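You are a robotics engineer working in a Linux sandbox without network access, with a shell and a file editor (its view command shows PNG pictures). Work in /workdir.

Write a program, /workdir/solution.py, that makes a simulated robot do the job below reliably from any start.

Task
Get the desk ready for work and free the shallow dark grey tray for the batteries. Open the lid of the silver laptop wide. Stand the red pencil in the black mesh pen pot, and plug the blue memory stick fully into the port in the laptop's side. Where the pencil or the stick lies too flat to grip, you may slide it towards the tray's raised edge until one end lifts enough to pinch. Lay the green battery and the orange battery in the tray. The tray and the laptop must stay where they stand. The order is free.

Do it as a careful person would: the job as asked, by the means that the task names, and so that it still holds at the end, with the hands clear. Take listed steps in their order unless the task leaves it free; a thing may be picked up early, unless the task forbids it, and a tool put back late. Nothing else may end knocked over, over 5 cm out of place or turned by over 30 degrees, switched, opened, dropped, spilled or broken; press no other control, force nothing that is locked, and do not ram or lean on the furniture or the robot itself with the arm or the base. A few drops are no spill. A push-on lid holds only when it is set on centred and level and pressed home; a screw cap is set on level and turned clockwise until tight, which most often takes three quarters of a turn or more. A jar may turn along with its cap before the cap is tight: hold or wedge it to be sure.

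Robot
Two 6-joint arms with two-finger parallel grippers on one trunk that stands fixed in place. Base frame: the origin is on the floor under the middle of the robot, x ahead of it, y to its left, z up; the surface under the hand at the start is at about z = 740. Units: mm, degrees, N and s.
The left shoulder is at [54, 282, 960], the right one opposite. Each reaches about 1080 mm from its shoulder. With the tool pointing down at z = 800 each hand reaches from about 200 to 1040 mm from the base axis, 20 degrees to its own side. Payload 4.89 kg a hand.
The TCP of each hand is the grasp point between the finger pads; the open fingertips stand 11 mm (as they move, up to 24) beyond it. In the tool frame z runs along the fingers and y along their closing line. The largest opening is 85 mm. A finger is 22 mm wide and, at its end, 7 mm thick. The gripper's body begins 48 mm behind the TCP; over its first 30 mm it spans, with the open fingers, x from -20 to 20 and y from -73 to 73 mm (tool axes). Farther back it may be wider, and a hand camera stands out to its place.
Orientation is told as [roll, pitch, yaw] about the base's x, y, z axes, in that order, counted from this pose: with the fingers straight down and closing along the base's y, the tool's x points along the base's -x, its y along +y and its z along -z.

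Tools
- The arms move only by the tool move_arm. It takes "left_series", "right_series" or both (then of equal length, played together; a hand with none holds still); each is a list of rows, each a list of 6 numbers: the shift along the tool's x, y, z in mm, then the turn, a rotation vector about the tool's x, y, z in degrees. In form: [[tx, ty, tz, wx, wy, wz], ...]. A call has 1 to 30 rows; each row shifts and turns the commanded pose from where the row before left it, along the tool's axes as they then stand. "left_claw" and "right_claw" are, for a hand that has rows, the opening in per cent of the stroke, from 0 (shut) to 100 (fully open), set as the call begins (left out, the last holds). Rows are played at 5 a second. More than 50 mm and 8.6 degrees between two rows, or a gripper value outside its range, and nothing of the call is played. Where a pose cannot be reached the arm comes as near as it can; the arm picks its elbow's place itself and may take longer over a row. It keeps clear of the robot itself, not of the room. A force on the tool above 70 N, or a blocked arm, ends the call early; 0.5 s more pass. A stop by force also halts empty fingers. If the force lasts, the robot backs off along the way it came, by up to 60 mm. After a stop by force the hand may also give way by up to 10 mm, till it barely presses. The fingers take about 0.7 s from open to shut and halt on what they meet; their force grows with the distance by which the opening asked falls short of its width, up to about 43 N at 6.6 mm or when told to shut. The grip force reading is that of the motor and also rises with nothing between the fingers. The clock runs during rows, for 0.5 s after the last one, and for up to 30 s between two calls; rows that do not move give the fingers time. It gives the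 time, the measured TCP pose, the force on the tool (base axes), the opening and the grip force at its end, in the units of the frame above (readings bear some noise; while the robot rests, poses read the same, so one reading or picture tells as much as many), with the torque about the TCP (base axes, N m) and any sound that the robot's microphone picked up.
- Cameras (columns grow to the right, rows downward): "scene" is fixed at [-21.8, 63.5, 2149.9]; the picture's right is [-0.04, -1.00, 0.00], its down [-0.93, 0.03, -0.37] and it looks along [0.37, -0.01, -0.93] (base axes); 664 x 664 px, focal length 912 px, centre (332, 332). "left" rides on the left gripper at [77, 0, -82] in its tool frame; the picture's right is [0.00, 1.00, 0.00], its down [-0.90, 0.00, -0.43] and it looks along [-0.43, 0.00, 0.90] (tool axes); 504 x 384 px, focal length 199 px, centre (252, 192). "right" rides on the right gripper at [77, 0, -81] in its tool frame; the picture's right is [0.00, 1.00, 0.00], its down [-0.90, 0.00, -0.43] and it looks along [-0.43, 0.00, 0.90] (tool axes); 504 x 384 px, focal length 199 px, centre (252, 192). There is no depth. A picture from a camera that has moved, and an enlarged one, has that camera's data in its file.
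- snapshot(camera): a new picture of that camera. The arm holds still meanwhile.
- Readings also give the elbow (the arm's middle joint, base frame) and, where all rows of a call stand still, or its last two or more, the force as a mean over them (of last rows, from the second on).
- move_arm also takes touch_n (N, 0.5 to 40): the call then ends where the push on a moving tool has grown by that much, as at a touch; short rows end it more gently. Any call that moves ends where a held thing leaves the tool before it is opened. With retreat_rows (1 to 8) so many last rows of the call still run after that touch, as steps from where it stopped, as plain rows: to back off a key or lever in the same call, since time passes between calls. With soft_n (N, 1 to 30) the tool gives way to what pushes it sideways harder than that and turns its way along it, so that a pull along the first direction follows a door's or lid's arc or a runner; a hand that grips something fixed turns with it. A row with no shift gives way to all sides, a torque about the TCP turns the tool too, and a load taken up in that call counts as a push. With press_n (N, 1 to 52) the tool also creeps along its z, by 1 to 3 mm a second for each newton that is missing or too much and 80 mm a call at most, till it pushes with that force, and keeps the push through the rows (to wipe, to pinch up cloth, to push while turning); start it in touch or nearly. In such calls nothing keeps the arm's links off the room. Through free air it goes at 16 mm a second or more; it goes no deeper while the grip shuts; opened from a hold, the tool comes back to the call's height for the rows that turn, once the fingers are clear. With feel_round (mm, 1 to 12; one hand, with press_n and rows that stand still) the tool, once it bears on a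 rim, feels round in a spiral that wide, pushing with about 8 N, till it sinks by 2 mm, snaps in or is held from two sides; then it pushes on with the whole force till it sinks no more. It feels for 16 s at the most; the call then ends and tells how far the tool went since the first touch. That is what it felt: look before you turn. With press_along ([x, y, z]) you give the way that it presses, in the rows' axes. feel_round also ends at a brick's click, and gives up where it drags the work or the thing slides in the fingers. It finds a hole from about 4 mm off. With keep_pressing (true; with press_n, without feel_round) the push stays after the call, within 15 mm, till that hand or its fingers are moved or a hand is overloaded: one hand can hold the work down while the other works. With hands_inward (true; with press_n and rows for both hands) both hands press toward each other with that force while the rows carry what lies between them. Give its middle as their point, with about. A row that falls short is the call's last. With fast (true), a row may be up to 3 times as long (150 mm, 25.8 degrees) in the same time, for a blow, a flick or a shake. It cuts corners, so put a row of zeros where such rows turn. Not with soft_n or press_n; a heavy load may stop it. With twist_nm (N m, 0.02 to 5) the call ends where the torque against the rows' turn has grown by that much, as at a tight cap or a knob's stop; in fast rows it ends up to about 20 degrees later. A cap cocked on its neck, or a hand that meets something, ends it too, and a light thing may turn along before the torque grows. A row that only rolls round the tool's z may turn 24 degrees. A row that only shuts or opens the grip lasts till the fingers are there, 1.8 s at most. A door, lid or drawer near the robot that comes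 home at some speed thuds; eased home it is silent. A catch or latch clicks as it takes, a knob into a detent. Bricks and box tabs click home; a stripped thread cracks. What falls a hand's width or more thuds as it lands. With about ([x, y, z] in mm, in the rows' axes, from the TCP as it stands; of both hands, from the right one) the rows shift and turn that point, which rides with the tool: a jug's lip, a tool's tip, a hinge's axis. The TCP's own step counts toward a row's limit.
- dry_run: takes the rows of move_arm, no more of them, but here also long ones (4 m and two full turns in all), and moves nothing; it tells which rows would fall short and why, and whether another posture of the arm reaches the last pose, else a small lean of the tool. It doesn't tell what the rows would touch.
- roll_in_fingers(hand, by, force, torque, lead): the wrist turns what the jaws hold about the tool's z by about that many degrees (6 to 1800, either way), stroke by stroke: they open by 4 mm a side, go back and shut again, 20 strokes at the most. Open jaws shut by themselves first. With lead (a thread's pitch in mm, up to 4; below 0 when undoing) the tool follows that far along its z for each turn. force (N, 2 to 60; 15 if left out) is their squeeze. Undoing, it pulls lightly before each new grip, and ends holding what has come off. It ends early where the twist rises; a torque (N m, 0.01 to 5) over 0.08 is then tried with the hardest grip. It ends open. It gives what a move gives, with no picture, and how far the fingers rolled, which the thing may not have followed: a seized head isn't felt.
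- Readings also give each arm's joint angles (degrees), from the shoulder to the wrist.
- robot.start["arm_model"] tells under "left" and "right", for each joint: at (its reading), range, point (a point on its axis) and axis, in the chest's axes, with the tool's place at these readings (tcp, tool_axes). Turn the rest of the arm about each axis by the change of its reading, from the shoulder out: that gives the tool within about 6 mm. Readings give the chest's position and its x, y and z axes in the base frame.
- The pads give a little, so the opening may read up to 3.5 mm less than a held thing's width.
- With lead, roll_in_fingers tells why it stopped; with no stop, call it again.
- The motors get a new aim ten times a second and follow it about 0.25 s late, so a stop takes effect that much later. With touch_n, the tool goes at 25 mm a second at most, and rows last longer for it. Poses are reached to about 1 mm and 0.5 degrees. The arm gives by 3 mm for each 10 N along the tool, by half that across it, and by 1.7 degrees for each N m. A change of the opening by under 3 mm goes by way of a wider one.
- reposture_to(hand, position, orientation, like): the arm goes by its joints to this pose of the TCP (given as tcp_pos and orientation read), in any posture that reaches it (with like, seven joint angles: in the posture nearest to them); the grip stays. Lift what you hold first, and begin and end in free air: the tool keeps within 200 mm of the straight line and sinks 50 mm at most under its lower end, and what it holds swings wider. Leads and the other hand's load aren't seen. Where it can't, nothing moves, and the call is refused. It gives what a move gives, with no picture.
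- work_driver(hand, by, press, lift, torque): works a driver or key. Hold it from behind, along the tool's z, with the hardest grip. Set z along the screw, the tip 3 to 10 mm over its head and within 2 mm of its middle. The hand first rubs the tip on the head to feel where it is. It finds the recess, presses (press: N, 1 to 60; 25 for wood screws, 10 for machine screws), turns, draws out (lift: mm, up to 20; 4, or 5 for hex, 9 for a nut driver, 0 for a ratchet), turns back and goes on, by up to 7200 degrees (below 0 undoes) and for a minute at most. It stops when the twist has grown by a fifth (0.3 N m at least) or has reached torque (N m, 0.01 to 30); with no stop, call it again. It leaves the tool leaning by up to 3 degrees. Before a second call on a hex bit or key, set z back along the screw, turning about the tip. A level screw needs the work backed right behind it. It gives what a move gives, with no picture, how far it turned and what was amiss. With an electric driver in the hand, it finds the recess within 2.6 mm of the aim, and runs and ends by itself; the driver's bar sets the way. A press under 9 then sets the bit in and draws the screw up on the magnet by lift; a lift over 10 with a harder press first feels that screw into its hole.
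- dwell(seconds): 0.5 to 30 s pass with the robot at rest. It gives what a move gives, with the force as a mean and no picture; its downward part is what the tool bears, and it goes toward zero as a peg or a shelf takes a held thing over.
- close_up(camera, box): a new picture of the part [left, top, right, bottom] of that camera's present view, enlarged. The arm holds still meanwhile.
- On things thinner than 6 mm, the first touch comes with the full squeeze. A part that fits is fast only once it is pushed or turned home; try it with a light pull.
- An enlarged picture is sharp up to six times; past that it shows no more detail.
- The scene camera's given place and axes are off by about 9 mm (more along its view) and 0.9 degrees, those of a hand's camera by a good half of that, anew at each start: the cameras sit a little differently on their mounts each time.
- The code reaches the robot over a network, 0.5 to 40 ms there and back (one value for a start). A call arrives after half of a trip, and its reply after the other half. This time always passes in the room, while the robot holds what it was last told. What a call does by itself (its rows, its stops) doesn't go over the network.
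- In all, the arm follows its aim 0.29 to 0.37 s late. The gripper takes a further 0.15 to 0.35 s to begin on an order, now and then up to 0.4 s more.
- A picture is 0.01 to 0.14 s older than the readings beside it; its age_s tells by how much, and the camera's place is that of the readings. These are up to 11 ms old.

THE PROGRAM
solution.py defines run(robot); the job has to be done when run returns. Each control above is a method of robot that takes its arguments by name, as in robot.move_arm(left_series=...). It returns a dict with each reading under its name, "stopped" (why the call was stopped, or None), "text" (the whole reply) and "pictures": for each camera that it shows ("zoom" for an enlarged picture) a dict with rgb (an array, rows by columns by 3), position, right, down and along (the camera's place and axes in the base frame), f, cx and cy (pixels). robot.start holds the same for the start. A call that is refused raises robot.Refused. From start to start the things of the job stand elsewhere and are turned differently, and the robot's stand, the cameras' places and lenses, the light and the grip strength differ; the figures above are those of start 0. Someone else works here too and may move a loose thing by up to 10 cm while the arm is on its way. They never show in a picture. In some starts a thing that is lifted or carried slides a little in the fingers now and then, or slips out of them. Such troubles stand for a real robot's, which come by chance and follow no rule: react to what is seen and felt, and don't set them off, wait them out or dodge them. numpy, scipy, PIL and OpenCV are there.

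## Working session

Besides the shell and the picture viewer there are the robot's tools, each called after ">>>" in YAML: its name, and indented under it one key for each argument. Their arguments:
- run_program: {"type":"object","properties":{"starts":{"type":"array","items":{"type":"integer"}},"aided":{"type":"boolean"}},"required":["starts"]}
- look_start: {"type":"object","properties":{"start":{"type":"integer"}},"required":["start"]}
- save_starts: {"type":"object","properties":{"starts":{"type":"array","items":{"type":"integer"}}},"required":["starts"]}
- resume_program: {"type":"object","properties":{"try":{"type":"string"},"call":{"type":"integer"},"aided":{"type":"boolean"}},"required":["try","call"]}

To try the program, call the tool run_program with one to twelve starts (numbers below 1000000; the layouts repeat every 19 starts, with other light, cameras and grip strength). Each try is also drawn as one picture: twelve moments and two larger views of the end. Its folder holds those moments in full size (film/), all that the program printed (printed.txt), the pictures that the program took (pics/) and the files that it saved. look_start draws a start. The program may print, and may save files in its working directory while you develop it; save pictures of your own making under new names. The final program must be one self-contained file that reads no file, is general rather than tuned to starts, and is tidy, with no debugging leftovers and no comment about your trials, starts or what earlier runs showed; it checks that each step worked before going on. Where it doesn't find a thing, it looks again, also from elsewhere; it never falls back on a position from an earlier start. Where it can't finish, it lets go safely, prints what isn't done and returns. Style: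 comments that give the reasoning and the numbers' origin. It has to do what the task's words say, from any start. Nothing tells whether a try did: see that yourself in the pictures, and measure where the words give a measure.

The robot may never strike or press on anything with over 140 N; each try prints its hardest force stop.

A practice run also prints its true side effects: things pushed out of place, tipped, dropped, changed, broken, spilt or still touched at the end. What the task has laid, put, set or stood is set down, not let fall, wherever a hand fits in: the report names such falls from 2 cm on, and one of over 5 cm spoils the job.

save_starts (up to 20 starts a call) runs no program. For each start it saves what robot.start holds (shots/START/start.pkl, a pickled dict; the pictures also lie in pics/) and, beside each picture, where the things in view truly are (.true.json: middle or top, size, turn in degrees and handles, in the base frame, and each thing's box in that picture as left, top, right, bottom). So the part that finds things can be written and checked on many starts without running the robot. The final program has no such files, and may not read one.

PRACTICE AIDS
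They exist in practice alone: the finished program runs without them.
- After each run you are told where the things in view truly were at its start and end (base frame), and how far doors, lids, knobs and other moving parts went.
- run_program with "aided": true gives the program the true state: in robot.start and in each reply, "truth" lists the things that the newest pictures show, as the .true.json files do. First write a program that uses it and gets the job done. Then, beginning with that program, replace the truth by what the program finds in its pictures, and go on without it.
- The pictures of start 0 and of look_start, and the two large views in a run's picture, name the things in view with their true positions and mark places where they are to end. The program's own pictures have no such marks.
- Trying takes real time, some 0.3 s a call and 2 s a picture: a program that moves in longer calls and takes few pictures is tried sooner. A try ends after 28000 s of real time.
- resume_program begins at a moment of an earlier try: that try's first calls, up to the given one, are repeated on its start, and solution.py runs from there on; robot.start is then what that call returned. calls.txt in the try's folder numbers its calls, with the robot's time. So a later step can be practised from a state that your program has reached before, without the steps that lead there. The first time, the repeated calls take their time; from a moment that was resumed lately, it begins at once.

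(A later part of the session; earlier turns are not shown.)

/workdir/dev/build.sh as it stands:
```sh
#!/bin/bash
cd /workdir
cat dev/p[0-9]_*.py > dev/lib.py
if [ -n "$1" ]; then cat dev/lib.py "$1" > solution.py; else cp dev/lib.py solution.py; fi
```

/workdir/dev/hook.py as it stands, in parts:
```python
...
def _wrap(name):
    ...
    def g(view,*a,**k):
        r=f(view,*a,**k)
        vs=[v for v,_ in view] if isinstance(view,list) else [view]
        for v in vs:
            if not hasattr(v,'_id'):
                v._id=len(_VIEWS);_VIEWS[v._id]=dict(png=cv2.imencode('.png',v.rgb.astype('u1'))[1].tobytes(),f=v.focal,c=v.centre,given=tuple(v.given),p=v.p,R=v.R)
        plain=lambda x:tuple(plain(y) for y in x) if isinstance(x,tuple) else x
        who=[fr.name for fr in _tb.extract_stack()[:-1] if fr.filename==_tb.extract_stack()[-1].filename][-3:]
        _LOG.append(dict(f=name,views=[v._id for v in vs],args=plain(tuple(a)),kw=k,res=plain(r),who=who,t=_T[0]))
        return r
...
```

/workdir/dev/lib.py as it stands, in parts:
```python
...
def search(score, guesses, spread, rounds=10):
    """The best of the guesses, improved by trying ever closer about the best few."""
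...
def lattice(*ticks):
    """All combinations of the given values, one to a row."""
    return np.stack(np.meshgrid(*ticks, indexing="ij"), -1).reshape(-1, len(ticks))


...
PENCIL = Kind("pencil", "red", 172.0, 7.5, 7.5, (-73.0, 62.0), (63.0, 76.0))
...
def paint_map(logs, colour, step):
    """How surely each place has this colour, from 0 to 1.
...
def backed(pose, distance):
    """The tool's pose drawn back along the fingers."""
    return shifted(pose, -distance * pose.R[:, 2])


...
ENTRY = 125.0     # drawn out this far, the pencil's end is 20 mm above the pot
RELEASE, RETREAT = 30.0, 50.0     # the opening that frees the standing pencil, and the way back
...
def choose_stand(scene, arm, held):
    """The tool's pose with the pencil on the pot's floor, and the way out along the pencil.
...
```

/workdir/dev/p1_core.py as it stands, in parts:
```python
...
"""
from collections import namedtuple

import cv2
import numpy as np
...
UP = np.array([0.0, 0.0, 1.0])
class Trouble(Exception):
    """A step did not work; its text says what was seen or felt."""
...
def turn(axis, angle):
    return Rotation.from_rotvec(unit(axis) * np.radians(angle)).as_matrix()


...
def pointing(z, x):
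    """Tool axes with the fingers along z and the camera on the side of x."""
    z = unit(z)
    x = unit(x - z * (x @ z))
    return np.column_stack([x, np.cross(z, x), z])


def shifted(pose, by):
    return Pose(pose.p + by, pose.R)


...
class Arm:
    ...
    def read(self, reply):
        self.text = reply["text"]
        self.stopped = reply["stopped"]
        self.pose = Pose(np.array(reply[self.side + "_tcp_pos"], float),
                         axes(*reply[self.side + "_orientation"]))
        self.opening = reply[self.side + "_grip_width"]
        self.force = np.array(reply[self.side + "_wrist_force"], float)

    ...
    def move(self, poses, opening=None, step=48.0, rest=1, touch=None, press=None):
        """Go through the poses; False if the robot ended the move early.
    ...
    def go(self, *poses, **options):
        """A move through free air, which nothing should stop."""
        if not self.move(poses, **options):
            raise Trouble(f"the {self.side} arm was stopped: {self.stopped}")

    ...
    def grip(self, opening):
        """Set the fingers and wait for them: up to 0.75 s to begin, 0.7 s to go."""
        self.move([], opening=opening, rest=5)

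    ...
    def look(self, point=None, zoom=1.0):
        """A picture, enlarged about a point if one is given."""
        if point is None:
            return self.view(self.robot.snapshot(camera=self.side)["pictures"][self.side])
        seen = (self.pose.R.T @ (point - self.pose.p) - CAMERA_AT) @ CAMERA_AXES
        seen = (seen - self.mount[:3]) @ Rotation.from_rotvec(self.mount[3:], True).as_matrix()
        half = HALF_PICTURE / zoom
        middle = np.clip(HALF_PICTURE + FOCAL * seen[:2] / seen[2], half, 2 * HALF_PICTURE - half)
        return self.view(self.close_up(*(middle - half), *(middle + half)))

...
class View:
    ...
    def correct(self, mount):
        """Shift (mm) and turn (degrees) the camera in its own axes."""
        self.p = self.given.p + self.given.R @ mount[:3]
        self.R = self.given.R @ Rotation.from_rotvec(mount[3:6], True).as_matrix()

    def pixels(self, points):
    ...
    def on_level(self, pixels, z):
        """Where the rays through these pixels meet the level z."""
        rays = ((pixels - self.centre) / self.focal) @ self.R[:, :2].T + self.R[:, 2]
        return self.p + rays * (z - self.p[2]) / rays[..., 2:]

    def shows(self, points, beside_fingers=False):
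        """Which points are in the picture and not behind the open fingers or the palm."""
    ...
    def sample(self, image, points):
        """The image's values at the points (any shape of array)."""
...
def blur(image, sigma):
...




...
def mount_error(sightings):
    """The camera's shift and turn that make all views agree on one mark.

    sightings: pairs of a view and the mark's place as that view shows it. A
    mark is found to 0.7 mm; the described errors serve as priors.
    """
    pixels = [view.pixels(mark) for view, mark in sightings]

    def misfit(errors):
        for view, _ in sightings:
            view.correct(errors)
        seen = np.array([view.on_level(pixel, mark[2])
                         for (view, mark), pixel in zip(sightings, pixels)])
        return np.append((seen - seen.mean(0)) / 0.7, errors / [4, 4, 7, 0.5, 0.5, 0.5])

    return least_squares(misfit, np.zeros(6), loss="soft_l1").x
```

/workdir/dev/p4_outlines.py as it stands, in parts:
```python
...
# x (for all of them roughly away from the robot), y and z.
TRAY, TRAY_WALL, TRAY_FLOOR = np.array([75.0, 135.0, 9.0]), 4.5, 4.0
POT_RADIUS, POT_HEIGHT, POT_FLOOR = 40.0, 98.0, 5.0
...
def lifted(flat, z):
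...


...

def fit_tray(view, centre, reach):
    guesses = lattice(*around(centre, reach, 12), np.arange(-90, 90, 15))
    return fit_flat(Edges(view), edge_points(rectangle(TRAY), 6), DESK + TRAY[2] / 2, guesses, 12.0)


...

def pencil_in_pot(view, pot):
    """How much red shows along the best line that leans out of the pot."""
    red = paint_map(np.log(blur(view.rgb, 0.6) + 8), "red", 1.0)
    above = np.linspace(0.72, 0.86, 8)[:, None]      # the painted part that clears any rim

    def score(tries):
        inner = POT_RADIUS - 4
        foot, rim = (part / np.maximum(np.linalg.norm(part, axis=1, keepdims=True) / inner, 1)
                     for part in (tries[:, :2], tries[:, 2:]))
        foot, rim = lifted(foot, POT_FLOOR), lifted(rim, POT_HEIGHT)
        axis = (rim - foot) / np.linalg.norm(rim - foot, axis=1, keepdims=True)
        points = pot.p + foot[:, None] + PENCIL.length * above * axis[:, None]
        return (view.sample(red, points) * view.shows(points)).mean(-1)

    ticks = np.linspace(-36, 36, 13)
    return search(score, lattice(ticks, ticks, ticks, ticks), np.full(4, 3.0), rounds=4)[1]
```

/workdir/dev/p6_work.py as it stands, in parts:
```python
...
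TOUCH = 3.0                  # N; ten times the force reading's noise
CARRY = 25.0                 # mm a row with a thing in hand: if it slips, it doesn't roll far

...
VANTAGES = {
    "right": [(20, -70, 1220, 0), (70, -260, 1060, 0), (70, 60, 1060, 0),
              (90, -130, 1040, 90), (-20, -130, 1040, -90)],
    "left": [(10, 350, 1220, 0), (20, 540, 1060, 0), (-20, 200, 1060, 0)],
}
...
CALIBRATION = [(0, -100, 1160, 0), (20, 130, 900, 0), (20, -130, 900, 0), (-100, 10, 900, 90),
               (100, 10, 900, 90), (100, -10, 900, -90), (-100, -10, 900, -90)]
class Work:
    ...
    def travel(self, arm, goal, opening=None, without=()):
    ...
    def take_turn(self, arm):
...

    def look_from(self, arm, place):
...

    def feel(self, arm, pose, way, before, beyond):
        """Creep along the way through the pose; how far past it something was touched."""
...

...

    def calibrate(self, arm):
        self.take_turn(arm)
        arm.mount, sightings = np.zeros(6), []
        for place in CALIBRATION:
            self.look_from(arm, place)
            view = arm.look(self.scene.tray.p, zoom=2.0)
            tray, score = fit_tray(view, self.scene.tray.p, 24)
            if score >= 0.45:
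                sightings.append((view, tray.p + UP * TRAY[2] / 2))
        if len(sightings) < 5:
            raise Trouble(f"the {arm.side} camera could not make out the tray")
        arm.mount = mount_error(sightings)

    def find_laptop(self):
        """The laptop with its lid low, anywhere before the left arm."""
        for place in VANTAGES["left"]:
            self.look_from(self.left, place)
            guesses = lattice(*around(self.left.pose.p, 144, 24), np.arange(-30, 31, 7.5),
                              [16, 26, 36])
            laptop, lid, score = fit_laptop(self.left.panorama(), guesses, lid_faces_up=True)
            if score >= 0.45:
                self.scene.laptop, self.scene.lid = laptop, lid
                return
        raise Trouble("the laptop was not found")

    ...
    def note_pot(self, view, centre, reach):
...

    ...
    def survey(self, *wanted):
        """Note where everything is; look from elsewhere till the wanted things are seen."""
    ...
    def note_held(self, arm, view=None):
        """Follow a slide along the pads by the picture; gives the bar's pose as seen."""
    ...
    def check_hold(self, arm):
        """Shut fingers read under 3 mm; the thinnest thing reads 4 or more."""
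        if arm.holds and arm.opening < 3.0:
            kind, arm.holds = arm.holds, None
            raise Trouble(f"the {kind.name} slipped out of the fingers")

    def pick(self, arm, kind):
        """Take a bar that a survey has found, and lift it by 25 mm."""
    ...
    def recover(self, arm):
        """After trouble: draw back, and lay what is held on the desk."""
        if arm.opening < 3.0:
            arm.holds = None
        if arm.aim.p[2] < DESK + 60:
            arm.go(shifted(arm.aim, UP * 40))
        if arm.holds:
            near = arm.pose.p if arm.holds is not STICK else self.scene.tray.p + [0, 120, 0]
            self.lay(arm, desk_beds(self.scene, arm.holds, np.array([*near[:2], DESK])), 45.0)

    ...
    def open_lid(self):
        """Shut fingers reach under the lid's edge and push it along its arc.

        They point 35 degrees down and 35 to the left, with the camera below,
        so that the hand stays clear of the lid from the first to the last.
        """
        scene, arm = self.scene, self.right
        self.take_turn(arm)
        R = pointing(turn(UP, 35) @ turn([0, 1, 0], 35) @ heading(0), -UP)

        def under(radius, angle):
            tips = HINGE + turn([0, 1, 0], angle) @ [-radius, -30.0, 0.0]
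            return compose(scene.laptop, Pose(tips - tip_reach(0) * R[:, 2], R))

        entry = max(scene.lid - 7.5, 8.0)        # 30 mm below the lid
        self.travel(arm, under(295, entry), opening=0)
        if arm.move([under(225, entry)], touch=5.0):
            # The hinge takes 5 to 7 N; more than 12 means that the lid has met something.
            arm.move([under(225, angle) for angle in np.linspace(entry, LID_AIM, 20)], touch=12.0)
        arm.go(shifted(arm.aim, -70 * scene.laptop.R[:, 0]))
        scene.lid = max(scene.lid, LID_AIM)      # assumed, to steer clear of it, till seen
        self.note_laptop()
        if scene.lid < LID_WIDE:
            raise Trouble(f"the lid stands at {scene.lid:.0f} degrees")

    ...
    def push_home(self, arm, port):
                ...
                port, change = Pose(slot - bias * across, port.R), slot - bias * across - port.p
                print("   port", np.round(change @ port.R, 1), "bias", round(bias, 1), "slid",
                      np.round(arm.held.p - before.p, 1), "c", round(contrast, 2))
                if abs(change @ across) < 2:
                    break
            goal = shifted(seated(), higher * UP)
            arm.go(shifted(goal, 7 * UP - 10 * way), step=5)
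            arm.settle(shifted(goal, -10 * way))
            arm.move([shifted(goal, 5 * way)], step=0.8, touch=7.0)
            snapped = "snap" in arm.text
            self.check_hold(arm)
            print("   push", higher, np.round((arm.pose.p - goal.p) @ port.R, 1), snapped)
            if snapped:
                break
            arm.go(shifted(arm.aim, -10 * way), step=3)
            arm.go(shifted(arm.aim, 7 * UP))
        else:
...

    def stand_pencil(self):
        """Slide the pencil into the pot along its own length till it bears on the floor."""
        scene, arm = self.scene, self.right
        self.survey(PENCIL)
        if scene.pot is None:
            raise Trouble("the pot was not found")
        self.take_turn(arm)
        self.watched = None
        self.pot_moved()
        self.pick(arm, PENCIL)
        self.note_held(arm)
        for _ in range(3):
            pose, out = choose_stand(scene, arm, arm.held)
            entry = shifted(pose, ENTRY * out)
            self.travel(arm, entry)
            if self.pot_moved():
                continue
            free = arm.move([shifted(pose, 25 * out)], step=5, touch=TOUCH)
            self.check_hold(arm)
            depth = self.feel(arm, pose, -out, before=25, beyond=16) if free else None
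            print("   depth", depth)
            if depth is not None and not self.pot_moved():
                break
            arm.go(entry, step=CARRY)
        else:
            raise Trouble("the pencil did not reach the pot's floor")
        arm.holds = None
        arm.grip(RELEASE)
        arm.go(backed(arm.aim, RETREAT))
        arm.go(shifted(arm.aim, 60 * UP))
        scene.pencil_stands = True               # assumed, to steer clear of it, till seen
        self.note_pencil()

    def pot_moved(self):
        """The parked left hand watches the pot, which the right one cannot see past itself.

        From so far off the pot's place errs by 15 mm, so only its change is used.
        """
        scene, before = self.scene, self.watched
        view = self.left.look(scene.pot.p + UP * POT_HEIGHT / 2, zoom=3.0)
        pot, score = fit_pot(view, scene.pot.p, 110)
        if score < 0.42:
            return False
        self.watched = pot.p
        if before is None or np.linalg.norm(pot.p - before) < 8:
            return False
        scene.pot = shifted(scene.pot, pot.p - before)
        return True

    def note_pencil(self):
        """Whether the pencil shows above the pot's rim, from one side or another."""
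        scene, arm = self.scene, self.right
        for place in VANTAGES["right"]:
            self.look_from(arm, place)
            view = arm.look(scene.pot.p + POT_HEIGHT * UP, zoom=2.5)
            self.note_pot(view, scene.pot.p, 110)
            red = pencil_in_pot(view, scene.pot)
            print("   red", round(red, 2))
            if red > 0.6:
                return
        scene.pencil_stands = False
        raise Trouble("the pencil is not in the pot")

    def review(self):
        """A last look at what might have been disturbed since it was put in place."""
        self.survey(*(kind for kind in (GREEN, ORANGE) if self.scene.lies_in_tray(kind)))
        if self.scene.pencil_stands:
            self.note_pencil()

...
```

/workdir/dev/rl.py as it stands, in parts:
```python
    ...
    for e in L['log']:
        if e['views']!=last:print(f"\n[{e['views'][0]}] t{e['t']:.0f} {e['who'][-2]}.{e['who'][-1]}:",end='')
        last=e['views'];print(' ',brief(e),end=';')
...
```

```bash
cd /workdir/dev; for r in 015_start{1,2,3,4,5,6} 016_start{7,8,9,10}; do python rl.py $r | grep -E "^\[0\]|find_laptop|foot" | sed 's/.*:  //' | tr '\n' ' '; echo; done; python - <<'E'
def sub(fn,*pairs):
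    s=open(fn).read()
    for a,b in pairs:
        assert s.count(a)==1,(fn,a,s.count(a))
        s=s.replace(a,b)
    open(fn,'w').write(s)
sub('p1_core.py',("mark is found to 0.7 mm; the described errors serve as priors.","mark is found to 0.5 mm; the described errors serve as priors."),
("/ 0.7, errors / [4, 4, 7, 0.5, 0.5, 0.5])","/ 0.5, errors / [4, 4, 10, 0.5, 0.5, 0.5])"),
('''        for view, _ in sightings:
            view.correct(errors)
        seen = np.array([view.on_level(pixel, mark[2])
                         for (view, mark), pixel in zip(sightings, pixels)])
''','''        seen = np.array([copy(view).correct(errors).on_level(pixel, mark[2])
                         for (view, mark), pixel in zip(sightings, pixels)])
'''),
("from collections import namedtuple\n","from collections import namedtuple\nfrom copy import copy\n"),
("mount[3:6], True).as_matrix()\n","mount[3:], True).as_matrix()\n        return self\n"))
sub('p4_outlines.py',("np.array([75.0, 135.0, 9.0]), 4.5, 4.0","np.array([76.0, 136.0, 8.3]), 5.0, 4.0"),
("DESK + TRAY[2] / 2, guesses, 12.0)","DESK + TRAY[2], guesses, 12.0)"),
("def fit_tray(view, centre, reach):\n",'def fit_tray(view, centre, reach):\n    """Its walls lean outward, so the outline is that of the rim."""\n'))
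s=open('p4_outlines.py').read()
a=s.index("def pencil_in_pot")
s=s[:a]+'''def pencil_in_pot(views, pot):
    """How much red shows along the best line that leans out of the pot.

    Two views must agree on it; in one alone, a pencil that lies behind the pot might pass.
    """
    reds = [paint_map(np.log(blur(view.rgb, 0.6) + 8), "red", 1.0) for view in views]
    painted = np.linspace(0.35, 0.85, 12)[:, None]

    def score(tries):
        inner = POT_RADIUS - 4
        foot, rim = (part / np.maximum(np.linalg.norm(part, axis=1, keepdims=True) / inner, 1)
                     for part in (tries[:, :2], tries[:, 2:]))
        foot, rim = lifted(foot, POT_FLOOR), lifted(rim, POT_HEIGHT)
        axis = (rim - foot) / np.linalg.norm(rim - foot, axis=1, keepdims=True)
        points = pot.p + foot[:, None] + PENCIL.length * painted * axis[:, None]
        return np.sort([(view.sample(red, points) * view.shows(points)).mean(-1)
                        for view, red in zip(views, reds)], 0)[-2]

    ticks = np.linspace(-36, 36, 13)
    return search(score, lattice(ticks, ticks, ticks, ticks), np.full(4, 3.0), rounds=6)[1]
'''
open('p4_outlines.py','w').write(s)
s=open('p6_work.py').read()
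a=s.index("    def calibrate");b=s.index("    def find_laptop")
s=s[:a]+'''    def calibrate(self, arm):
        """The outline fits well only once the scale is right, so it is done in rounds."""
        self.take_turn(arm)
        centre, views = self.scene.tray.p, []
        for place in CALIBRATION:
            self.look_from(arm, place)
            views.append(arm.look(centre, zoom=2.0))
        for least in (0.3, 0.5, 0.7):
            fits = [(view, *fit_tray(view.correct(arm.mount), centre, 12)) for view in views]
            sightings = [(view, tray.p + UP * TRAY[2]) for view, tray, score in fits
                         if score >= least]
            if len(sightings) < 5:
                raise Trouble(f"the {arm.side} camera could not make out the tray")
            arm.mount = mount_error(sightings)

'''+s[b:]
a=s.index("    def stand_pencil");b=s.index("    def pot_moved")
s=s[:a]+'''    def stand_pencil(self):
        scene, arm = self.scene, self.right
        self.survey(PENCIL)
        if scene.pot is None:
            raise Trouble("the pot was not found")
        self.take_turn(arm)
        self.watched = None
        self.pot_moved()
        self.pick(arm, PENCIL)
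        try:
            self.lower_pencil(arm)
        except Trouble as trouble:
            if arm.opening >= SHUT:
                raise
            print(f"Seeing where the pencil went: {trouble}.")     # it may be in the pot
        arm.holds = None
        arm.grip(RELEASE)
        arm.go(backed(arm.aim, RETREAT))
        arm.go(shifted(arm.aim, 60 * UP))
        scene.pencil_stands = True               # assumed, to steer clear of it, till seen
        self.note_pencil()

    def lower_pencil(self, arm):
        """Slide the pencil into the pot along its own length till it bears on the floor."""
        self.note_held(arm)
        for _ in range(4):
            pose, out = choose_stand(self.scene, arm, arm.held)
            entry = shifted(pose, ENTRY * out)
            self.travel(arm, entry)
            if self.pot_moved():
                continue
            free = arm.move([shifted(pose, 25 * out)], step=5, touch=TOUCH)
            self.check_hold(arm)
            depth = self.feel(arm, pose, -out, before=25, beyond=16) if free else None
            print("   depth", depth)
            if not self.pot_moved() and depth is not None:
                return
            arm.go(entry, step=CARRY)
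        raise Trouble("the pencil did not reach the pot's floor")

'''+s[b:]
a=s.index("    def note_pencil");b=s.index("    def review")
s=s[:a]+'''    def note_pencil(self):
        """Whether the pencil stands in the pot, as seen from at least two sides."""
        scene, arm, views = self.scene, self.right, []
        for place in VANTAGES["right"]:
            self.look_from(arm, place)
            views.append(arm.look(scene.pot.p + POT_HEIGHT * UP, zoom=2.0))
            self.note_pot(views[-1], scene.pot.p, 110)
            if len(views) > 1 and pencil_in_pot(views, scene.pot) > 0.6:
                return
        scene.pencil_stands = False
        raise Trouble("the pencil is not in the pot")

'''+s[b:]
open('p6_work.py','w').write(s)
sub('p6_work.py',
("From so far off the pot's place errs by 15 mm, so only its change is used.","From so far off, only a change of 15 mm or more is sure; the pot's width allows for less."),
("np.linalg.norm(pot.p - before) < 8:","np.linalg.norm(pot.p - before) < 15:"),
('''        self.watched = pot.p
        if before is None or np.linalg.norm(pot.p - before) < 15:
            return False
        scene.pot = shifted(scene.pot, pot.p - before)
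        return True
''','''        if before is None:
            self.watched = pot.p
        elif np.linalg.norm(pot.p - before) >= 15:
            self.watched, scene.pot = pot.p, shifted(scene.pot, pot.p - before)
            return True
        return False
'''),
("CARRY = 25.0 ","SHUT = 3.0                   # mm; empty fingers read less, the thinnest thing 4 or more\nCARRY = 25.0 "),
('''        """Shut fingers read under 3 mm; the thinnest thing reads 4 or more."""
        if arm.holds and arm.opening < 3.0:''','''        if arm.holds and arm.opening < SHUT:'''),
("        if arm.opening < 3.0:\n","        if arm.opening < SHUT:\n"),
("They point 35 degrees down and 35 to the left,","They point 35 degrees down and 40 to the left,"),
("pointing(turn(UP, 35) @","pointing(turn(UP, 40) @"),
("[-radius, -30.0, 0.0]","[-radius, -50.0, 0.0]"),
("under(295, entry)","under(280, entry)"),
("arm.move([shifted(goal, 5 * way)], step=0.8","arm.move([shifted(goal, 8 * way)], step=0.8"),
)
s=open('hook.py').read()
s=s.replace("vs=[v for v,_ in view] if isinstance(view,list) else [view]","vs=[v[0] if isinstance(v,tuple) else v for v in view] if isinstance(view,list) else [view]")
s=s.replace("_LOG.append(dict(f=name,","_LOG.append(dict(cam=(vs[0].p,vs[0].R),f=name,")
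open('hook.py','w').write(s)
s=open('rl.py').read()
s=s.replace("        if e['views']!=last:","        if 'calibrate' in e['who'] and e['f']=='fit_tray':continue\n        if e['views']!=last:");open('rl.py','w').write(s)
E
./build.sh dev/hook.py; python -c "import lib"
```

```text
tray [387.9 -38.5] 0.1 q0.72; laptop [427.6 303.2] 2.7 lid24.6 q0.61; tray [390.5 -49.1] 0.3 q0.94;  foot [616.4 -78.1] 0.6 q0.45; 
tray [ 437.  -145.4] 0.0 q0.85; laptop [478.9 204.6] 4.5 lid24.4 q0.58; tray [ 441.7 -150.1] -0.0 q0.92;  foot [ 666.7 -180.4] 1.5 q0.46; 
tray [443.8 -47.2] -0.0 q0.91; laptop [478.3 304. ] 3.9 lid24.7 q0.64; tray [442.1 -48.6] -2.1 q0.92;  foot [663.8 -87. ] -1.1 q0.43; 
tray [383.8 -51.7] -0.3 q0.83; laptop [427.9 300.9] 2.9 lid24.1 q0.54; tray [391.7 -45.4] 0.8 q0.86;  foot [620.5 -72. ] 0.9 q0.40; 
tray [492.9 -54.2] -0.0 q0.94; laptop [530.1 307.8] 4.5 lid24.0 q0.54; tray [491.1 -50.1] -1.1 q0.91;  foot [713.8 -86.5] -0.6 q0.46; 
tray [438.1 -97. ] 1.3 q0.85; laptop [477.1 255.5] 4.5 lid24.5 q0.72; tray [440.3 -99.7] 0.3 q0.90;  foot [ 666.  -129.4] 1.5 q0.47; 
tray [433.  -92.6] -0.0 q0.63; laptop [475.6 254.4] 3.7 lid23.9 q0.57; tray [443.7 -97.9] 0.5 q0.90;  foot [ 668.2 -127.3] 0.4 q0.45; 
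tray [ 432.7 -104.3] -0.1 q0.85; laptop [476.6 254. ] 3.9 lid24.1 q0.63; tray [439.3 -95.6] 0.4 q0.94;  foot [ 663.8 -125.9] 0.2 q0.49; 
tray [ 440.6 -151. ] -0.2 q0.91; laptop [475.9 202.7] 4.1 lid25.2 q0.58; tray [ 439.2 -150. ] -0.6 q0.94;  foot [ 662.8 -180.6] 0.7 q0.41; 
tray [439.8 -99.1] 0.1 q0.83; laptop [477.5 253.3] 3.6 lid24.0 q0.52; tray [439.6 -98.8] -0.0 q0.85;  foot [ 665.  -127.3] 1.4 q0.43; 
```

>>> run_program:
  starts: [11,12,13,14,15,16,17,18]

```text
start 11: the program ran to its end; ended at 440 s after 184 calls; force stops 0; side effects: none; picture: runs/017_start11/film.png
truly, at the start (base frame, mm): laptop lid middle [490.0, 205.0, 805.0], turned to 24.4 degrees (shut 0.0, open 130.0); pencil middle [359.0, -355.0, 744.0], turned 169.0 degrees; pen pot middle [543.0, -194.0, 789.0], turned 116.0 degrees; memory stick middle [440.0, -171.0, 747.0], turned 90.0 degrees; laptop middle [478.0, 204.0, 746.0], turned 8.0 degrees; rechargeable battery middle [550.0, -412.0, 747.0], turned 102.0 degrees; battery tray top [440.0, -150.0, 744.0], turned -90.0 degrees; rechargeable battery middle [333.0, -181.0, 747.0], turned 102.0 degrees; curved monitor middle [765.0, -171.0, 1043.0], turned to 0.0 degrees (shut -3.0, open 14.0)
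truly, at the end (base frame, mm): laptop lid middle [649.0, 216.0, 863.0], turned to 113.3 degrees (shut 0.0, open 130.0); pencil middle [556.0, -187.0, 814.0], turned -154.0 degrees; pen pot middle [543.0, -194.0, 789.0], turned 116.0 degrees; memory stick middle [505.0, 406.0, 746.0], turned -155.0 degrees; laptop middle [478.0, 204.0, 746.0], turned 5.0 degrees; rechargeable battery middle [438.0, -184.0, 751.0], turned 90.0 degrees; battery tray top [440.0, -150.0, 744.0], turned -90.0 degrees; rechargeable battery middle [440.0, -120.0, 751.0], turned 90.0 degrees
truly, parts that move: laptop lid turns from 0 (shut) to 130 (open) degrees: 24.4 at the start, 24.4 to 113.3 on the way, 113.3 at the end; curved monitor turns from -3 (shut) to 14 (open) degrees: 0 at the start, 0 to 0 on the way, 0 at the end; laptop trackpad slides from 0 (shut) to 1 (open) mm: -0 at the start, -0 to -0 on the way, -0 at the end; interface line knob turns from 0 (shut) to 270 (open) degrees: 100 at the start, 100 to 100 on the way, 100 at the end; interface gain knob turns from 0 (shut) to 270 (open) degrees: 0 at the start, 0 to 0 on the way, 0 at the end; interface output knob turns from 0 (shut) to 270 (open) degrees: 170 at the start, 170 to 170 on the way, 170 at the end; left mouse button slides from 0 (shut) to 1 (open) mm: -0 at the start, -0 to -0 on the way, -0 at the end; right mouse button slides from 0 (shut) to 1 (open) mm: -0 at the start, -0 to -0 on the way, -0 at the end
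   port [3.8 4.5 0. ] bias 1.0 slid [-1.5  0.   0. ] c 2.02
   port [-0.  -0.2  0. ] bias 0.9 slid [-0. -0.  0.] c 1.96
   237.0 left ['plug_in', 'push_home']  ['heard: snap']
   push 0.0 [0.9 0.5 0.3] True
   gap -0.2 0.9
   depth -13.23147312085363
All done.
time 440.3

start 12: the program ran to its end; ended at 741 s after 303 calls; force stops 6, the hardest at 80 N; side effects: recorder tipped; recorder on the floor; recorder was pushed out of place; coaster was pushed out of place; key tag was pushed out of place; laptop was pushed out of place; picture: runs/017_start12/film.png
truly, at the start (base frame, mm): laptop lid middle [490.0, 305.0, 805.0], turned to 24.4 degrees (shut 0.0, open 130.0); pencil middle [490.0, 38.0, 744.0], turned 139.0 degrees; pen pot middle [578.0, -129.0, 789.0], turned 33.0 degrees; memory stick middle [440.0, -71.0, 747.0], turned 90.0 degrees; laptop middle [478.0, 304.0, 746.0], turned 8.0 degrees; rechargeable battery middle [493.0, -333.0, 747.0], turned 84.0 degrees; battery tray top [440.0, -50.0, 744.0], turned -90.0 degrees; rechargeable battery middle [327.0, -168.0, 747.0], turned -102.0 degrees; curved monitor middle [765.0, -70.0, 1043.0], turned to 0.0 degrees (shut -3.0, open 14.0); monitor stand middle [783.0, -68.0, 925.0], turned -89.0 degrees; battery tray middle [440.0, -50.0, 744.0], turned -90.0 degrees
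truly, at the end (base frame, mm): laptop lid middle [513.0, 498.0, 755.0], turned to -0.0 degrees (shut 0.0, open 130.0); pencil middle [579.0, -145.0, 816.0], turned -99.0 degrees; pen pot middle [578.0, -129.0, 789.0], turned 34.0 degrees; memory stick middle [562.0, 43.0, 743.0], turned 174.0 degrees; laptop middle [513.0, 498.0, 746.0], turned 45.0 degrees; rechargeable battery middle [439.0, -81.0, 751.0], turned 90.0 degrees; battery tray top [440.0, -50.0, 744.0], turned -90.0 degrees; rechargeable battery middle [440.0, -22.0, 751.0], turned -90.0 degrees
truly, parts that move: laptop lid turns from 0 (shut) to 130 (open) degrees: 24.4 at the start, -0 to 24.4 on the way, -0 at the end; curved monitor turns from -3 (shut) to 14 (open) degrees: 0 at the start, 0 to 0 on the way, 0 at the end; laptop trackpad slides from 0 (shut) to 1 (open) mm: -0 at the start, -0 to -0 on the way, -0 at the end; interface line knob turns from 0 (shut) to 270 (open) degrees: 100 at the start, 100 to 100 on the way, 100 at the end; interface gain knob turns from 0 (shut) to 270 (open) degrees: 0 at the start, 0 to 0 on the way, 0 at the end; interface output knob turns from 0 (shut) to 270 (open) degrees: 170 at the start, 170 to 170 on the way, 170 at the end; left mouse button slides from 0 (shut) to 1 (open) mm: -0 at the start, -0 to -0 on the way, -0 at the end; right mouse button slides from 0 (shut) to 1 (open) mm: -0 at the start, -0 to -0 on the way, -0 at the end
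e stop); the commanded pose is now the measured one []
Trying to plug in the memory stick: the left arm was stopped: stopped in row 3 (left hand): the force on the tool passed its limit at 76 N (the readings are from after the stop); the commanded pose is now the measured one.
   233.0 left ['settle', 'go'] stopped in row 3 (left hand): the force on the tool passed its limit at 77 N (the readings are from after the stop); the commanded pose is now the measured one []
Trying to plug in the memory stick: the left arm was stopped: stopped in row 3 (left hand): the force on the tool passed its limit at 77 N (the readings are from after the stop); the commanded pose is now the measured one.
   depth -1.2998881262200719
   port [ 5.  -3.9  0. ] bias -0.4 slid [-4. -0.  0.] c 0.37
   493.1 left ['settle', 'go'] stopped in row 2 (left hand): the force on the tool passed its limit at 80 N (the readings are from after the stop); the commanded pose is now the measured one []
Trying to plug in the memory stick: the left arm was stopped: stopped in row 2 (left hand): the force on the tool passed its limit at 80 N (the readings are from after the stop); the commanded pose is now the measured one.
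   568.5 left ['settle', 'go'] stopped in row 3 (left hand): the force on the tool passed its limit at 74 N (the readings are from after the stop); the commanded pose is now the measured one []
Trying to plug in the memory stick: the left arm was stopped: stopped in row 3 (left hand): the force on the tool passed its limit at 74 N (the readings are from after the stop); the commanded pose is now the measured one.
   645.1 left ['settle', 'go'] stopped in row 3 (left hand): the force on the tool passed its limit at 73 N (the readings are from after the stop); the commanded pose is now the measured one []
Trying to plug in the memory stick: the left arm was stopped: stopped in row 3 (left hand): the force on the tool passed its limit at 73 N (the readings are from after the stop); the commanded pose is now the measured one.
   717.7 left ['settle', 'go'] stopped in row 3 (left hand): the force on the tool passed its limit at 78 N (the readings are from after the stop); the commanded pose is now the measured one []
Trying to plug in the memory stick: the left arm was stopped: stopped in row 3 (left hand): the force on the tool passed its limit at 78 N (the readings are from after the stop); the commanded pose is now the measured one.
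Not done: plug in the memory stick.
time 741.4

start 13: the program ran to its end; ended at 858 s after 345 calls; force stops 6, the hardest at 85 N; side effects: recorder tipped; recorder on the floor; key tag was pushed out of place; laptop was pushed out of place; picture: runs/017_start13/film.png
truly, at the start (base frame, mm): laptop lid middle [490.0, 255.0, 805.0], turned to 24.4 degrees (shut 0.0, open 130.0); pencil middle [389.0, -31.0, 744.0], turned -163.0 degrees; pen pot middle [579.0, -197.0, 789.0], turned 102.0 degrees; memory stick middle [440.0, -121.0, 747.0], turned 90.0 degrees; laptop middle [478.0, 254.0, 746.0], turned 8.0 degrees; rechargeable battery middle [510.0, -77.0, 747.0], turned 151.0 degrees; battery tray top [440.0, -100.0, 744.0], turned -90.0 degrees; rechargeable battery middle [370.0, -318.0, 747.0], turned -121.0 degrees; curved monitor middle [765.0, -121.0, 1043.0], turned to 0.0 degrees (shut -3.0, open 14.0); interface output knob middle [775.0, 162.0, 791.0], turned to 170.0 degrees (shut 0.0, open 270.0); interface gain knob middle [721.0, 210.0, 760.0], turned to 0.0 degrees (shut 0.0, open 270.0); interface line knob middle [733.0, 166.0, 760.0], turned to 100.0 degrees (shut 0.0, open 270.0); audio interface middle [782.0, 200.0, 762.0], turned -76.0 degrees; laptop trackpad middle [412.0, 250.0, 751.0], slid to -0.0 (shut 0.0, open 1.0); monitor stand middle [783.0, -118.0, 925.0], turned -89.0 degrees
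truly, at the end (base frame, mm): laptop lid middle [504.0, 419.0, 755.0], turned to -0.0 degrees (shut 0.0, open 130.0); pencil middle [563.0, -199.0, 815.0], turned 21.0 degrees; pen pot middle [579.0, -197.0, 789.0], turned 102.0 degrees; memory stick middle [558.0, -7.0, 743.0], turned 89.0 degrees; laptop middle [504.0, 419.0, 746.0], turned 36.0 degrees; rechargeable battery middle [441.0, -131.0, 751.0], turned 90.0 degrees; battery tray top [440.0, -100.0, 744.0], turned -90.0 degrees; rechargeable battery middle [438.0, -68.0, 751.0], turned -90.0 degrees
truly, parts that move: laptop lid turns from 0 (shut) to 130 (open) degrees: 24.4 at the start, -0 to 24.4 on the way, -0 at the end; curved monitor turns from -3 (shut) to 14 (open) degrees: 0 at the start, 0 to 0 on the way, 0 at the end; interface output knob turns from 0 (shut) to 270 (open) degrees: 170 at the start, 170 to 170 on the way, 170 at the end; interface gain knob turns from 0 (shut) to 270 (open) degrees: 0 at the start, 0 to 0 on the way, 0 at the end; interface line knob turns from 0 (shut) to 270 (open) degrees: 100 at the start, 100 to 100 on the way, 100 at the end; laptop trackpad slides from 0 (shut) to 1 (open) mm: -0 at the start, -0 to -0 on the way, -0 at the end; left mouse button slides from 0 (shut) to 1 (open) mm: -0 at the start, -0 to -0 on the way, -0 at the end; right mouse button slides from 0 (shut) to 1 (open) mm: -0 at the start, -0 to -0 on the way, -0 at the end
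ommanded pose is now the measured one []
Trying to plug in the memory stick: the left arm was stopped: stopped in row 3 (left hand): the force on the tool passed its limit at 76 N (the readings are from after the stop); the commanded pose is now the measured one.
   402.3 right ['travel', 'go'] stopped in row 8 (right hand): the held thing left the tool; the commanded pose is now the measured one []
Seeing where the pencil went: the right arm was stopped: stopped in row 8 (right hand): the held thing left the tool; the commanded pose is now the measured one.
Trying to stand the pencil in the pot: the pencil is not in the pot.
Trying to stand the pencil in the pot: the pencil is no longer where it was seen.
   531.0 left ['settle', 'go'] stopped in row 3 (left hand): the force on the tool passed its limit at 70 N (the readings are from after the stop); the commanded pose is now the measured one []
Trying to plug in the memory stick: the left arm was stopped: stopped in row 3 (left hand): the force on the tool passed its limit at 70 N (the readings are from after the stop); the commanded pose is now the measured one.
   612.4 left ['settle', 'go'] stopped in row 3 (left hand): the force on the tool passed its limit at 79 N (the readings are from after the stop); the commanded pose is now the measured one []
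Trying to plug in the memory stick: the left arm was stopped: stopped in row 3 (left hand): the force on the tool passed its limit at 79 N (the readings are from after the stop); the commanded pose is now the measured one.
Seeing where the pencil went: the pencil slipped out of the fingers.
   757.1 left ['settle', 'go'] stopped in row 2 (left hand): the force on the tool passed its limit at 85 N (the readings are from after the stop); the commanded pose is now the measured one []
Trying to plug in the memory stick: the left arm was stopped: stopped in row 2 (left hand): the force on the tool passed its limit at 85 N (the readings are from after the stop); the commanded pose is now the measured one.
   834.9 left ['settle', 'go'] stopped in row 2 (left hand): the force on the tool passed its limit at 80 N (the readings are from after the stop); the commanded pose is now the measured one []
Trying to plug in the memory stick: the left arm was stopped: stopped in row 2 (left hand): the force on the tool passed its limit at 80 N (the readings are from after the stop); the commanded pose is now the measured one.
Not done: plug in the memory stick.
time 858.0

start 14: the program ran to its end; ended at 457 s after 193 calls; force stops 0; side effects: none; picture: runs/017_start14/film.png
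truly, at the start (base frame, mm): laptop lid middle [540.0, 255.0, 805.0], turned to 24.4 degrees (shut 0.0, open 130.0); pencil middle [628.0, -186.0, 744.0], turned -38.0 degrees; pen pot middle [393.0, -369.0, 789.0], turned -180.0 degrees; memory stick middle [490.0, -121.0, 747.0], turned 90.0 degrees; laptop middle [528.0, 254.0, 746.0], turned 8.0 degrees; rechargeable battery middle [464.0, -234.0, 747.0], turned 164.0 degrees; battery tray top [490.0, -100.0, 744.0], turned -90.0 degrees; rechargeable battery middle [475.0, -370.0, 747.0], turned -136.0 degrees; curved monitor middle [815.0, -121.0, 1043.0], turned to 0.0 degrees (shut -3.0, open 14.0); laptop trackpad middle [462.0, 250.0, 751.0], slid to -0.0 (shut 0.0, open 1.0)
truly, at the end (base frame, mm): laptop lid middle [700.0, 266.0, 863.0], turned to 113.2 degrees (shut 0.0, open 130.0); pencil middle [401.0, -355.0, 816.0], turned 63.0 degrees; pen pot middle [393.0, -369.0, 789.0], turned -180.0 degrees; memory stick middle [554.0, 455.0, 743.0], turned -147.0 degrees; laptop middle [529.0, 254.0, 746.0], turned 4.0 degrees; rechargeable battery middle [489.0, -137.0, 751.0], turned -91.0 degrees; battery tray top [490.0, -100.0, 744.0], turned -90.0 degrees; rechargeable battery middle [490.0, -65.0, 751.0], turned -90.0 degrees
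truly, parts that move: laptop lid turns from 0 (shut) to 130 (open) degrees: 24.4 at the start, 24.4 to 113.2 on the way, 113.2 at the end; curved monitor turns from -3 (shut) to 14 (open) degrees: 0 at the start, 0 to 0 on the way, 0 at the end; laptop trackpad slides from 0 (shut) to 1 (open) mm: -0 at the start, -0 to -0 on the way, -0 at the end; interface line knob turns from 0 (shut) to 270 (open) degrees: 100 at the start, 100 to 100 on the way, 100 at the end; interface gain knob turns from 0 (shut) to 270 (open) degrees: 0 at the start, 0 to 0 on the way, 0 at the end; interface output knob turns from 0 (shut) to 270 (open) degrees: 170 at the start, 170 to 170 on the way, 170 at the end; left mouse button slides from 0 (shut) to 1 (open) mm: -0 at the start, -0 to -0 on the way, -0 at the end; right mouse button slides from 0 (shut) to 1 (open) mm: -0 at the start, -0 to -0 on the way, -0 at the end
Trying to open the laptop's lid: the lid stands at 23 degrees.
   port [0.7 4.5 0. ] bias -0.8 slid [ 1.5 -0.   0. ] c 1.91
   port [ 0.2 -0.4  0. ] bias -0.3 slid [-0.2  0.   0. ] c 1.82
   push 0.0 [-2.7  0.8  0.3] False
   port [-0.2 -0.1  0. ] bias -0.3 slid [-1.5  0.   0. ] c 1.88
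   246.0 left ['plug_in', 'push_home']  ['heard: snap']
   push 1.2 [-1.6  0.4  2. ] True
   248.0 left ['push_home', 'grip'] None ['heard: pop']
   gap 1.9 0.83
   depth -2.231397455470787
All done.
time 456.7

start 15: the program ran to its end; ended at 449 s after 181 calls; force stops 0; side effects: none; picture: runs/017_start15/film.png
truly, at the start (base frame, mm): laptop lid middle [540.0, 255.0, 805.0], turned to 24.4 degrees (shut 0.0, open 130.0); pencil middle [384.0, -33.0, 744.0], turned -102.0 degrees; pen pot middle [442.0, -361.0, 789.0], turned 12.0 degrees; memory stick middle [490.0, -121.0, 747.0], turned 90.0 degrees; laptop middle [528.0, 254.0, 746.0], turned 8.0 degrees; rechargeable battery middle [400.0, -187.0, 747.0], turned -127.0 degrees; battery tray top [490.0, -100.0, 744.0], turned -90.0 degrees; rechargeable battery middle [557.0, -179.0, 747.0], turned -168.0 degrees; curved monitor middle [815.0, -121.0, 1043.0], turned to 0.0 degrees (shut -3.0, open 14.0); battery tray middle [490.0, -100.0, 744.0], turned -90.0 degrees; laptop trackpad middle [462.0, 250.0, 751.0], slid to -0.0 (shut 0.0, open 1.0); monitor stand middle [833.0, -118.0, 925.0], turned -89.0 degrees
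truly, at the end (base frame, mm): laptop lid middle [700.0, 266.0, 863.0], turned to 113.5 degrees (shut 0.0, open 130.0); pencil middle [438.0, -345.0, 816.0], turned 94.0 degrees; pen pot middle [442.0, -361.0, 789.0], turned 12.0 degrees; memory stick middle [555.0, 456.0, 746.0], turned 0.0 degrees; laptop middle [528.0, 254.0, 746.0], turned 5.0 degrees; rechargeable battery middle [488.0, -131.0, 751.0], turned -90.0 degrees; battery tray top [490.0, -100.0, 744.0], turned -90.0 degrees; rechargeable battery middle [491.0, -68.0, 751.0], turned -90.0 degrees
truly, parts that move: laptop lid turns from 0 (shut) to 130 (open) degrees: 24.4 at the start, 24.4 to 113.5 on the way, 113.5 at the end; curved monitor turns from -3 (shut) to 14 (open) degrees: 0 at the start, 0 to 0 on the way, 0 at the end; laptop trackpad slides from 0 (shut) to 1 (open) mm: -0 at the start, -0 to -0 on the way, -0 at the end; interface line knob turns from 0 (shut) to 270 (open) degrees: 100 at the start, 100 to 100 on the way, 100 at the end; interface gain knob turns from 0 (shut) to 270 (open) degrees: 0 at the start, 0 to 0 on the way, 0 at the end; interface output knob turns from 0 (shut) to 270 (open) degrees: 170 at the start, 170 to 170 on the way, 170 at the end; left mouse button slides from 0 (shut) to 1 (open) mm: -0 at the start, -0 to -0 on the way, -0 at the end; right mouse button slides from 0 (shut) to 1 (open) mm: -0 at the start, -0 to -0 on the way, -0 at the end
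Trying to open the laptop's lid: the lid stands at 24 degrees.
   port [1.9 4.  0. ] bias 0.4 slid [-2. -0.  0.] c 1.7
   port [-0.3  0.2  0. ] bias 0.1 slid [0.3 0.  0. ] c 1.72
   235.6 left ['plug_in', 'push_home']  ['heard: snap']
   push 0.0 [0.6 0.1 0.5] True
   gap -0.1 0.91
   depth -0.3161459534529928
All done.
time 449.4

start 16: the program ran to its end; ended at 423 s after 172 calls; force stops 0; side effects: none; picture: runs/017_start16/film.png
truly, at the start (base frame, mm): laptop lid middle [490.0, 205.0, 805.0], turned to 24.4 degrees (shut 0.0, open 130.0); pencil middle [383.0, -256.0, 744.0], turned 22.0 degrees; pen pot middle [545.0, -335.0, 789.0], turned 91.0 degrees; memory stick middle [440.0, -171.0, 747.0], turned 90.0 degrees; laptop middle [478.0, 204.0, 746.0], turned 8.0 degrees; rechargeable battery middle [535.0, -449.0, 747.0], turned 106.0 degrees; battery tray top [440.0, -150.0, 744.0], turned -90.0 degrees; rechargeable battery middle [624.0, -334.0, 747.0], turned 100.0 degrees; curved monitor middle [765.0, -171.0, 1043.0], turned to 0.0 degrees (shut -3.0, open 14.0)
truly, at the end (base frame, mm): laptop lid middle [649.0, 216.0, 863.0], turned to 113.5 degrees (shut 0.0, open 130.0); pencil middle [546.0, -319.0, 815.0], turned -82.0 degrees; pen pot middle [545.0, -335.0, 789.0], turned 91.0 degrees; memory stick middle [504.0, 405.0, 743.0], turned -100.0 degrees; laptop middle [478.0, 204.0, 746.0], turned 4.0 degrees; rechargeable battery middle [439.0, -184.0, 751.0], turned 89.0 degrees; battery tray top [439.0, -150.0, 744.0], turned -90.0 degrees; rechargeable battery middle [440.0, -118.0, 751.0], turned -92.0 degrees
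truly, parts that move: laptop lid turns from 0 (shut) to 130 (open) degrees: 24.4 at the start, 24.4 to 113.5 on the way, 113.5 at the end; curved monitor turns from -3 (shut) to 14 (open) degrees: 0 at the start, 0 to 0 on the way, 0 at the end; laptop trackpad slides from 0 (shut) to 1 (open) mm: -0 at the start, -0 to -0 on the way, -0 at the end; interface line knob turns from 0 (shut) to 270 (open) degrees: 100 at the start, 100 to 100 on the way, 100 at the end; interface gain knob turns from 0 (shut) to 270 (open) degrees: 0 at the start, 0 to 0 on the way, 0 at the end; interface output knob turns from 0 (shut) to 270 (open) degrees: 170 at the start, 170 to 170 on the way, 170 at the end; left mouse button slides from 0 (shut) to 1 (open) mm: -0 at the start, -0 to -0 on the way, -0 at the end; right mouse button slides from 0 (shut) to 1 (open) mm: -0 at the start, -0 to -0 on the way, -0 at the end
   port [2.1 4.3 0. ] bias -0.2 slid [-3.8  0.   0. ] c 1.82
   port [-0.4 -0.2  0. ] bias 0.0 slid [ 0.1 -0.   0. ] c 1.84
   202.5 left ['plug_in', 'push_home']  ['heard: snap']
   push 0.0 [1.5 0.  0.2] True
   204.6 left ['push_home', 'grip'] None ['heard: pop']
   gap 1.4 0.84
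   depth -1.7628654298619195
All done.
time 422.7

start 17: the program ran to its end; ended at 784 s after 310 calls; force stops 4, the hardest at 70 N; side effects: coaster tipped; key tag tipped; recorder on the floor; coaster on the floor; key tag on the floor; key tag was pushed out of place; picture: runs/017_start17/film.png
truly, at the start (base frame, mm): laptop lid middle [490.0, 255.0, 805.0], turned to 24.4 degrees (shut 0.0, open 130.0); pencil middle [496.0, -184.0, 744.0], turned -85.0 degrees; pen pot middle [567.0, -260.0, 789.0], turned -10.0 degrees; memory stick middle [440.0, -121.0, 747.0], turned 90.0 degrees; laptop middle [478.0, 254.0, 746.0], turned 8.0 degrees; rechargeable battery middle [414.0, -339.0, 747.0], turned 68.0 degrees; battery tray top [440.0, -100.0, 744.0], turned -90.0 degrees; rechargeable battery middle [342.0, -165.0, 747.0], turned -51.0 degrees; curved monitor middle [765.0, -121.0, 1043.0], turned to 0.0 degrees (shut -3.0, open 14.0); monitor stand middle [783.0, -118.0, 925.0], turned -89.0 degrees; laptop trackpad middle [412.0, 250.0, 751.0], slid to -0.0 (shut 0.0, open 1.0); interface gain knob middle [721.0, 210.0, 760.0], turned to 0.0 degrees (shut 0.0, open 270.0); interface line knob middle [733.0, 166.0, 760.0], turned to 100.0 degrees (shut 0.0, open 270.0)
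truly, at the end (base frame, mm): laptop lid middle [547.0, 565.0, 755.0], turned to -0.0 degrees (shut 0.0, open 130.0); pencil middle [562.0, -275.0, 815.0], turned 69.0 degrees; pen pot middle [567.0, -260.0, 789.0], turned -10.0 degrees; memory stick middle [509.0, 472.0, 761.0], turned -90.0 degrees; laptop middle [547.0, 565.0, 745.0], turned 90.0 degrees; rechargeable battery middle [441.0, -132.0, 751.0], turned 89.0 degrees; battery tray top [441.0, -100.0, 744.0], turned -90.0 degrees; rechargeable battery middle [440.0, -63.0, 751.0], turned -90.0 degrees
truly, parts that move: laptop lid turns from 0 (shut) to 130 (open) degrees: 24.4 at the start, -0 to 24.4 on the way, -0 at the end; curved monitor turns from -3 (shut) to 14 (open) degrees: 0 at the start, 0 to 0 on the way, 0 at the end; laptop trackpad slides from 0 (shut) to 1 (open) mm: -0 at the start, -0 to -0 on the way, -0 at the end; interface gain knob turns from 0 (shut) to 270 (open) degrees: 0 at the start, 0 to 0 on the way, 0 at the end; interface line knob turns from 0 (shut) to 270 (open) degrees: 100 at the start, 100 to 100 on the way, 100 at the end; left mouse button slides from 0 (shut) to 1 (open) mm: -0 at the start, -0 to -0 on the way, -0 at the end; mouse wheel turns from 0 (shut) to 360 (open) degrees: -0 at the start, -0 to -0 on the way, -0 at the end; right mouse button slides from 0 (shut) to 1 (open) mm: -0 at the start, -0 to -0 on the way, -0 at the end
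Trying to open the laptop's lid: no free way for the right arm.
   146.2 left ['travel', 'go'] None ['heard: thud, thud, thud, thud']
   148.0 left ['travel', 'go'] stopped in row 7 (left hand): the force on the tool passed its limit at 70 N (the readings are from after the stop); the commanded pose is now the measured one ['heard: thud']
Trying to plug in the memory stick: the left arm was stopped: stopped in row 7 (left hand): the force on the tool passed its limit at 70 N (the readings are from after the stop); the commanded pose is now the measured one.
   219.1 left ['feel', 'go'] stopped in row 2 (left hand): the force on the tool passed its limit at 70 N (the readings are from after the stop); the commanded pose is now the measured one []
Trying to plug in the memory stick: the left arm was stopped: stopped in row 2 (left hand): the force on the tool passed its limit at 70 N (the readings are from after the stop); the commanded pose is now the measured one.
Trying to stand the pencil in the pot: held like this, the pencil does not reach the pot's floor.
   depth -14.04696960920397
Trying to plug in the memory stick: a finger came down on something beside the memory stick.
   602.7 left ['feel', 'go'] stopped in row 2 (left hand): the force on the tool passed its limit at 70 N (the readings are from after the stop); the commanded pose is now the measured one []
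Trying to plug in the memory stick: the left arm was stopped: stopped in row 2 (left hand): the force on the tool passed its limit at 70 N (the readings are from after the stop); the commanded pose is now the measured one.
   690.5 left ['feel', 'go'] stopped in row 2 (left hand): the force on the tool passed its limit at 70 N (the readings are from after the stop); the commanded pose is now the measured one []
Trying to plug in the memory stick: the left arm was stopped: stopped in row 2 (left hand): the force on the tool passed its limit at 70 N (the readings are from after the stop); the commanded pose is now the measured one.
Trying to plug in the memory stick: the memory stick is no longer where it was seen.
Not done: plug in the memory stick.
time 783.6

start 18: the program ran to its end; ended at 586 s after 268 calls; force stops 0; side effects: none; picture: runs/017_start18/film.png
truly, at the start (base frame, mm): laptop lid middle [540.0, 255.0, 805.0], turned to 24.4 degrees (shut 0.0, open 130.0); pencil middle [457.0, 18.0, 744.0], turned 147.0 degrees; pen pot middle [628.0, -250.0, 789.0], turned -4.0 degrees; memory stick middle [490.0, -121.0, 747.0], turned 90.0 degrees; laptop middle [528.0, 254.0, 746.0], turned 8.0 degrees; rechargeable battery middle [522.0, -378.0, 747.0], turned 59.0 degrees; battery tray top [490.0, -100.0, 744.0], turned -90.0 degrees; rechargeable battery middle [460.0, -292.0, 747.0], turned -110.0 degrees; curved monitor middle [815.0, -121.0, 1043.0], turned to 0.0 degrees (shut -3.0, open 14.0); laptop trackpad middle [462.0, 250.0, 751.0], slid to -0.0 (shut 0.0, open 1.0); battery tray middle [490.0, -100.0, 744.0], turned -90.0 degrees
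truly, at the end (base frame, mm): laptop lid middle [700.0, 266.0, 862.0], turned to 113.9 degrees (shut 0.0, open 130.0); pencil middle [642.0, -243.0, 815.0], turned -158.0 degrees; pen pot middle [628.0, -250.0, 789.0], turned -4.0 degrees; memory stick middle [555.0, 456.0, 746.0], turned -174.0 degrees; laptop middle [528.0, 254.0, 746.0], turned 5.0 degrees; rechargeable battery middle [488.0, -133.0, 751.0], turned 90.0 degrees; battery tray top [490.0, -101.0, 744.0], turned -90.0 degrees; rechargeable battery middle [489.0, -65.0, 751.0], turned -90.0 degrees
truly, parts that move: laptop lid turns from 0 (shut) to 130 (open) degrees: 24.4 at the start, 24.4 to 113.9 on the way, 113.9 at the end; curved monitor turns from -3 (shut) to 14 (open) degrees: 0 at the start, 0 to 0 on the way, 0 at the end; laptop trackpad slides from 0 (shut) to 1 (open) mm: -0 at the start, -0 to -0 on the way, -0 at the end; interface line knob turns from 0 (shut) to 270 (open) degrees: 100 at the start, 100 to 100 on the way, 100 at the end; interface gain knob turns from 0 (shut) to 270 (open) degrees: 0 at the start, 0 to 0 on the way, 0 at the end; interface output knob turns from 0 (shut) to 270 (open) degrees: 170 at the start, 170 to 170 on the way, 170 at the end; left mouse button slides from 0 (shut) to 1 (open) mm: -0 at the start, -0 to -0 on the way, -0 at the end; right mouse button slides from 0 (shut) to 1 (open) mm: -0 at the start, -0 to -0 on the way, -0 at the end
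Trying to open the laptop's lid: the lid stands at 24 degrees.
   port [0.1 4.6 0. ] bias -0.0 slid [ 1.3 -0.   0. ] c 2.04
   port [-0.9 -0.3  0. ] bias 0.0 slid [0.4 0.  0. ] c 1.95
   push 0.0 [-1.6 -0.4  1.2] False
   port [0.8 0.3 0. ] bias -0.1 slid [-0.7 -0.   0. ] c 1.89
   push 1.2 [-1.9  1.4 -0.3] False
   port [-0.2 -0.1  0. ] bias -0.1 slid [-0.2 -0.   0. ] c 1.91
   push -1.2 [-7.3  0.8  1.1] False
Trying to plug in the memory stick: the memory stick is no longer where it was seen.
   port [-0.6  4.5  0. ] bias -0.1 slid [-0.8  0.   0. ] c 1.98
   port [ 0.3 -0.1  0. ] bias 0.1 slid [-0.6 -0.   0. ] c 1.9
   384.3 left ['plug_in', 'push_home']  ['heard: snap']
   push 0.0 [ 0.7 -0.   0.7] True
   gap 0.0 0.88
   depth -2.7968003492440916
All done.
time 586.5
```

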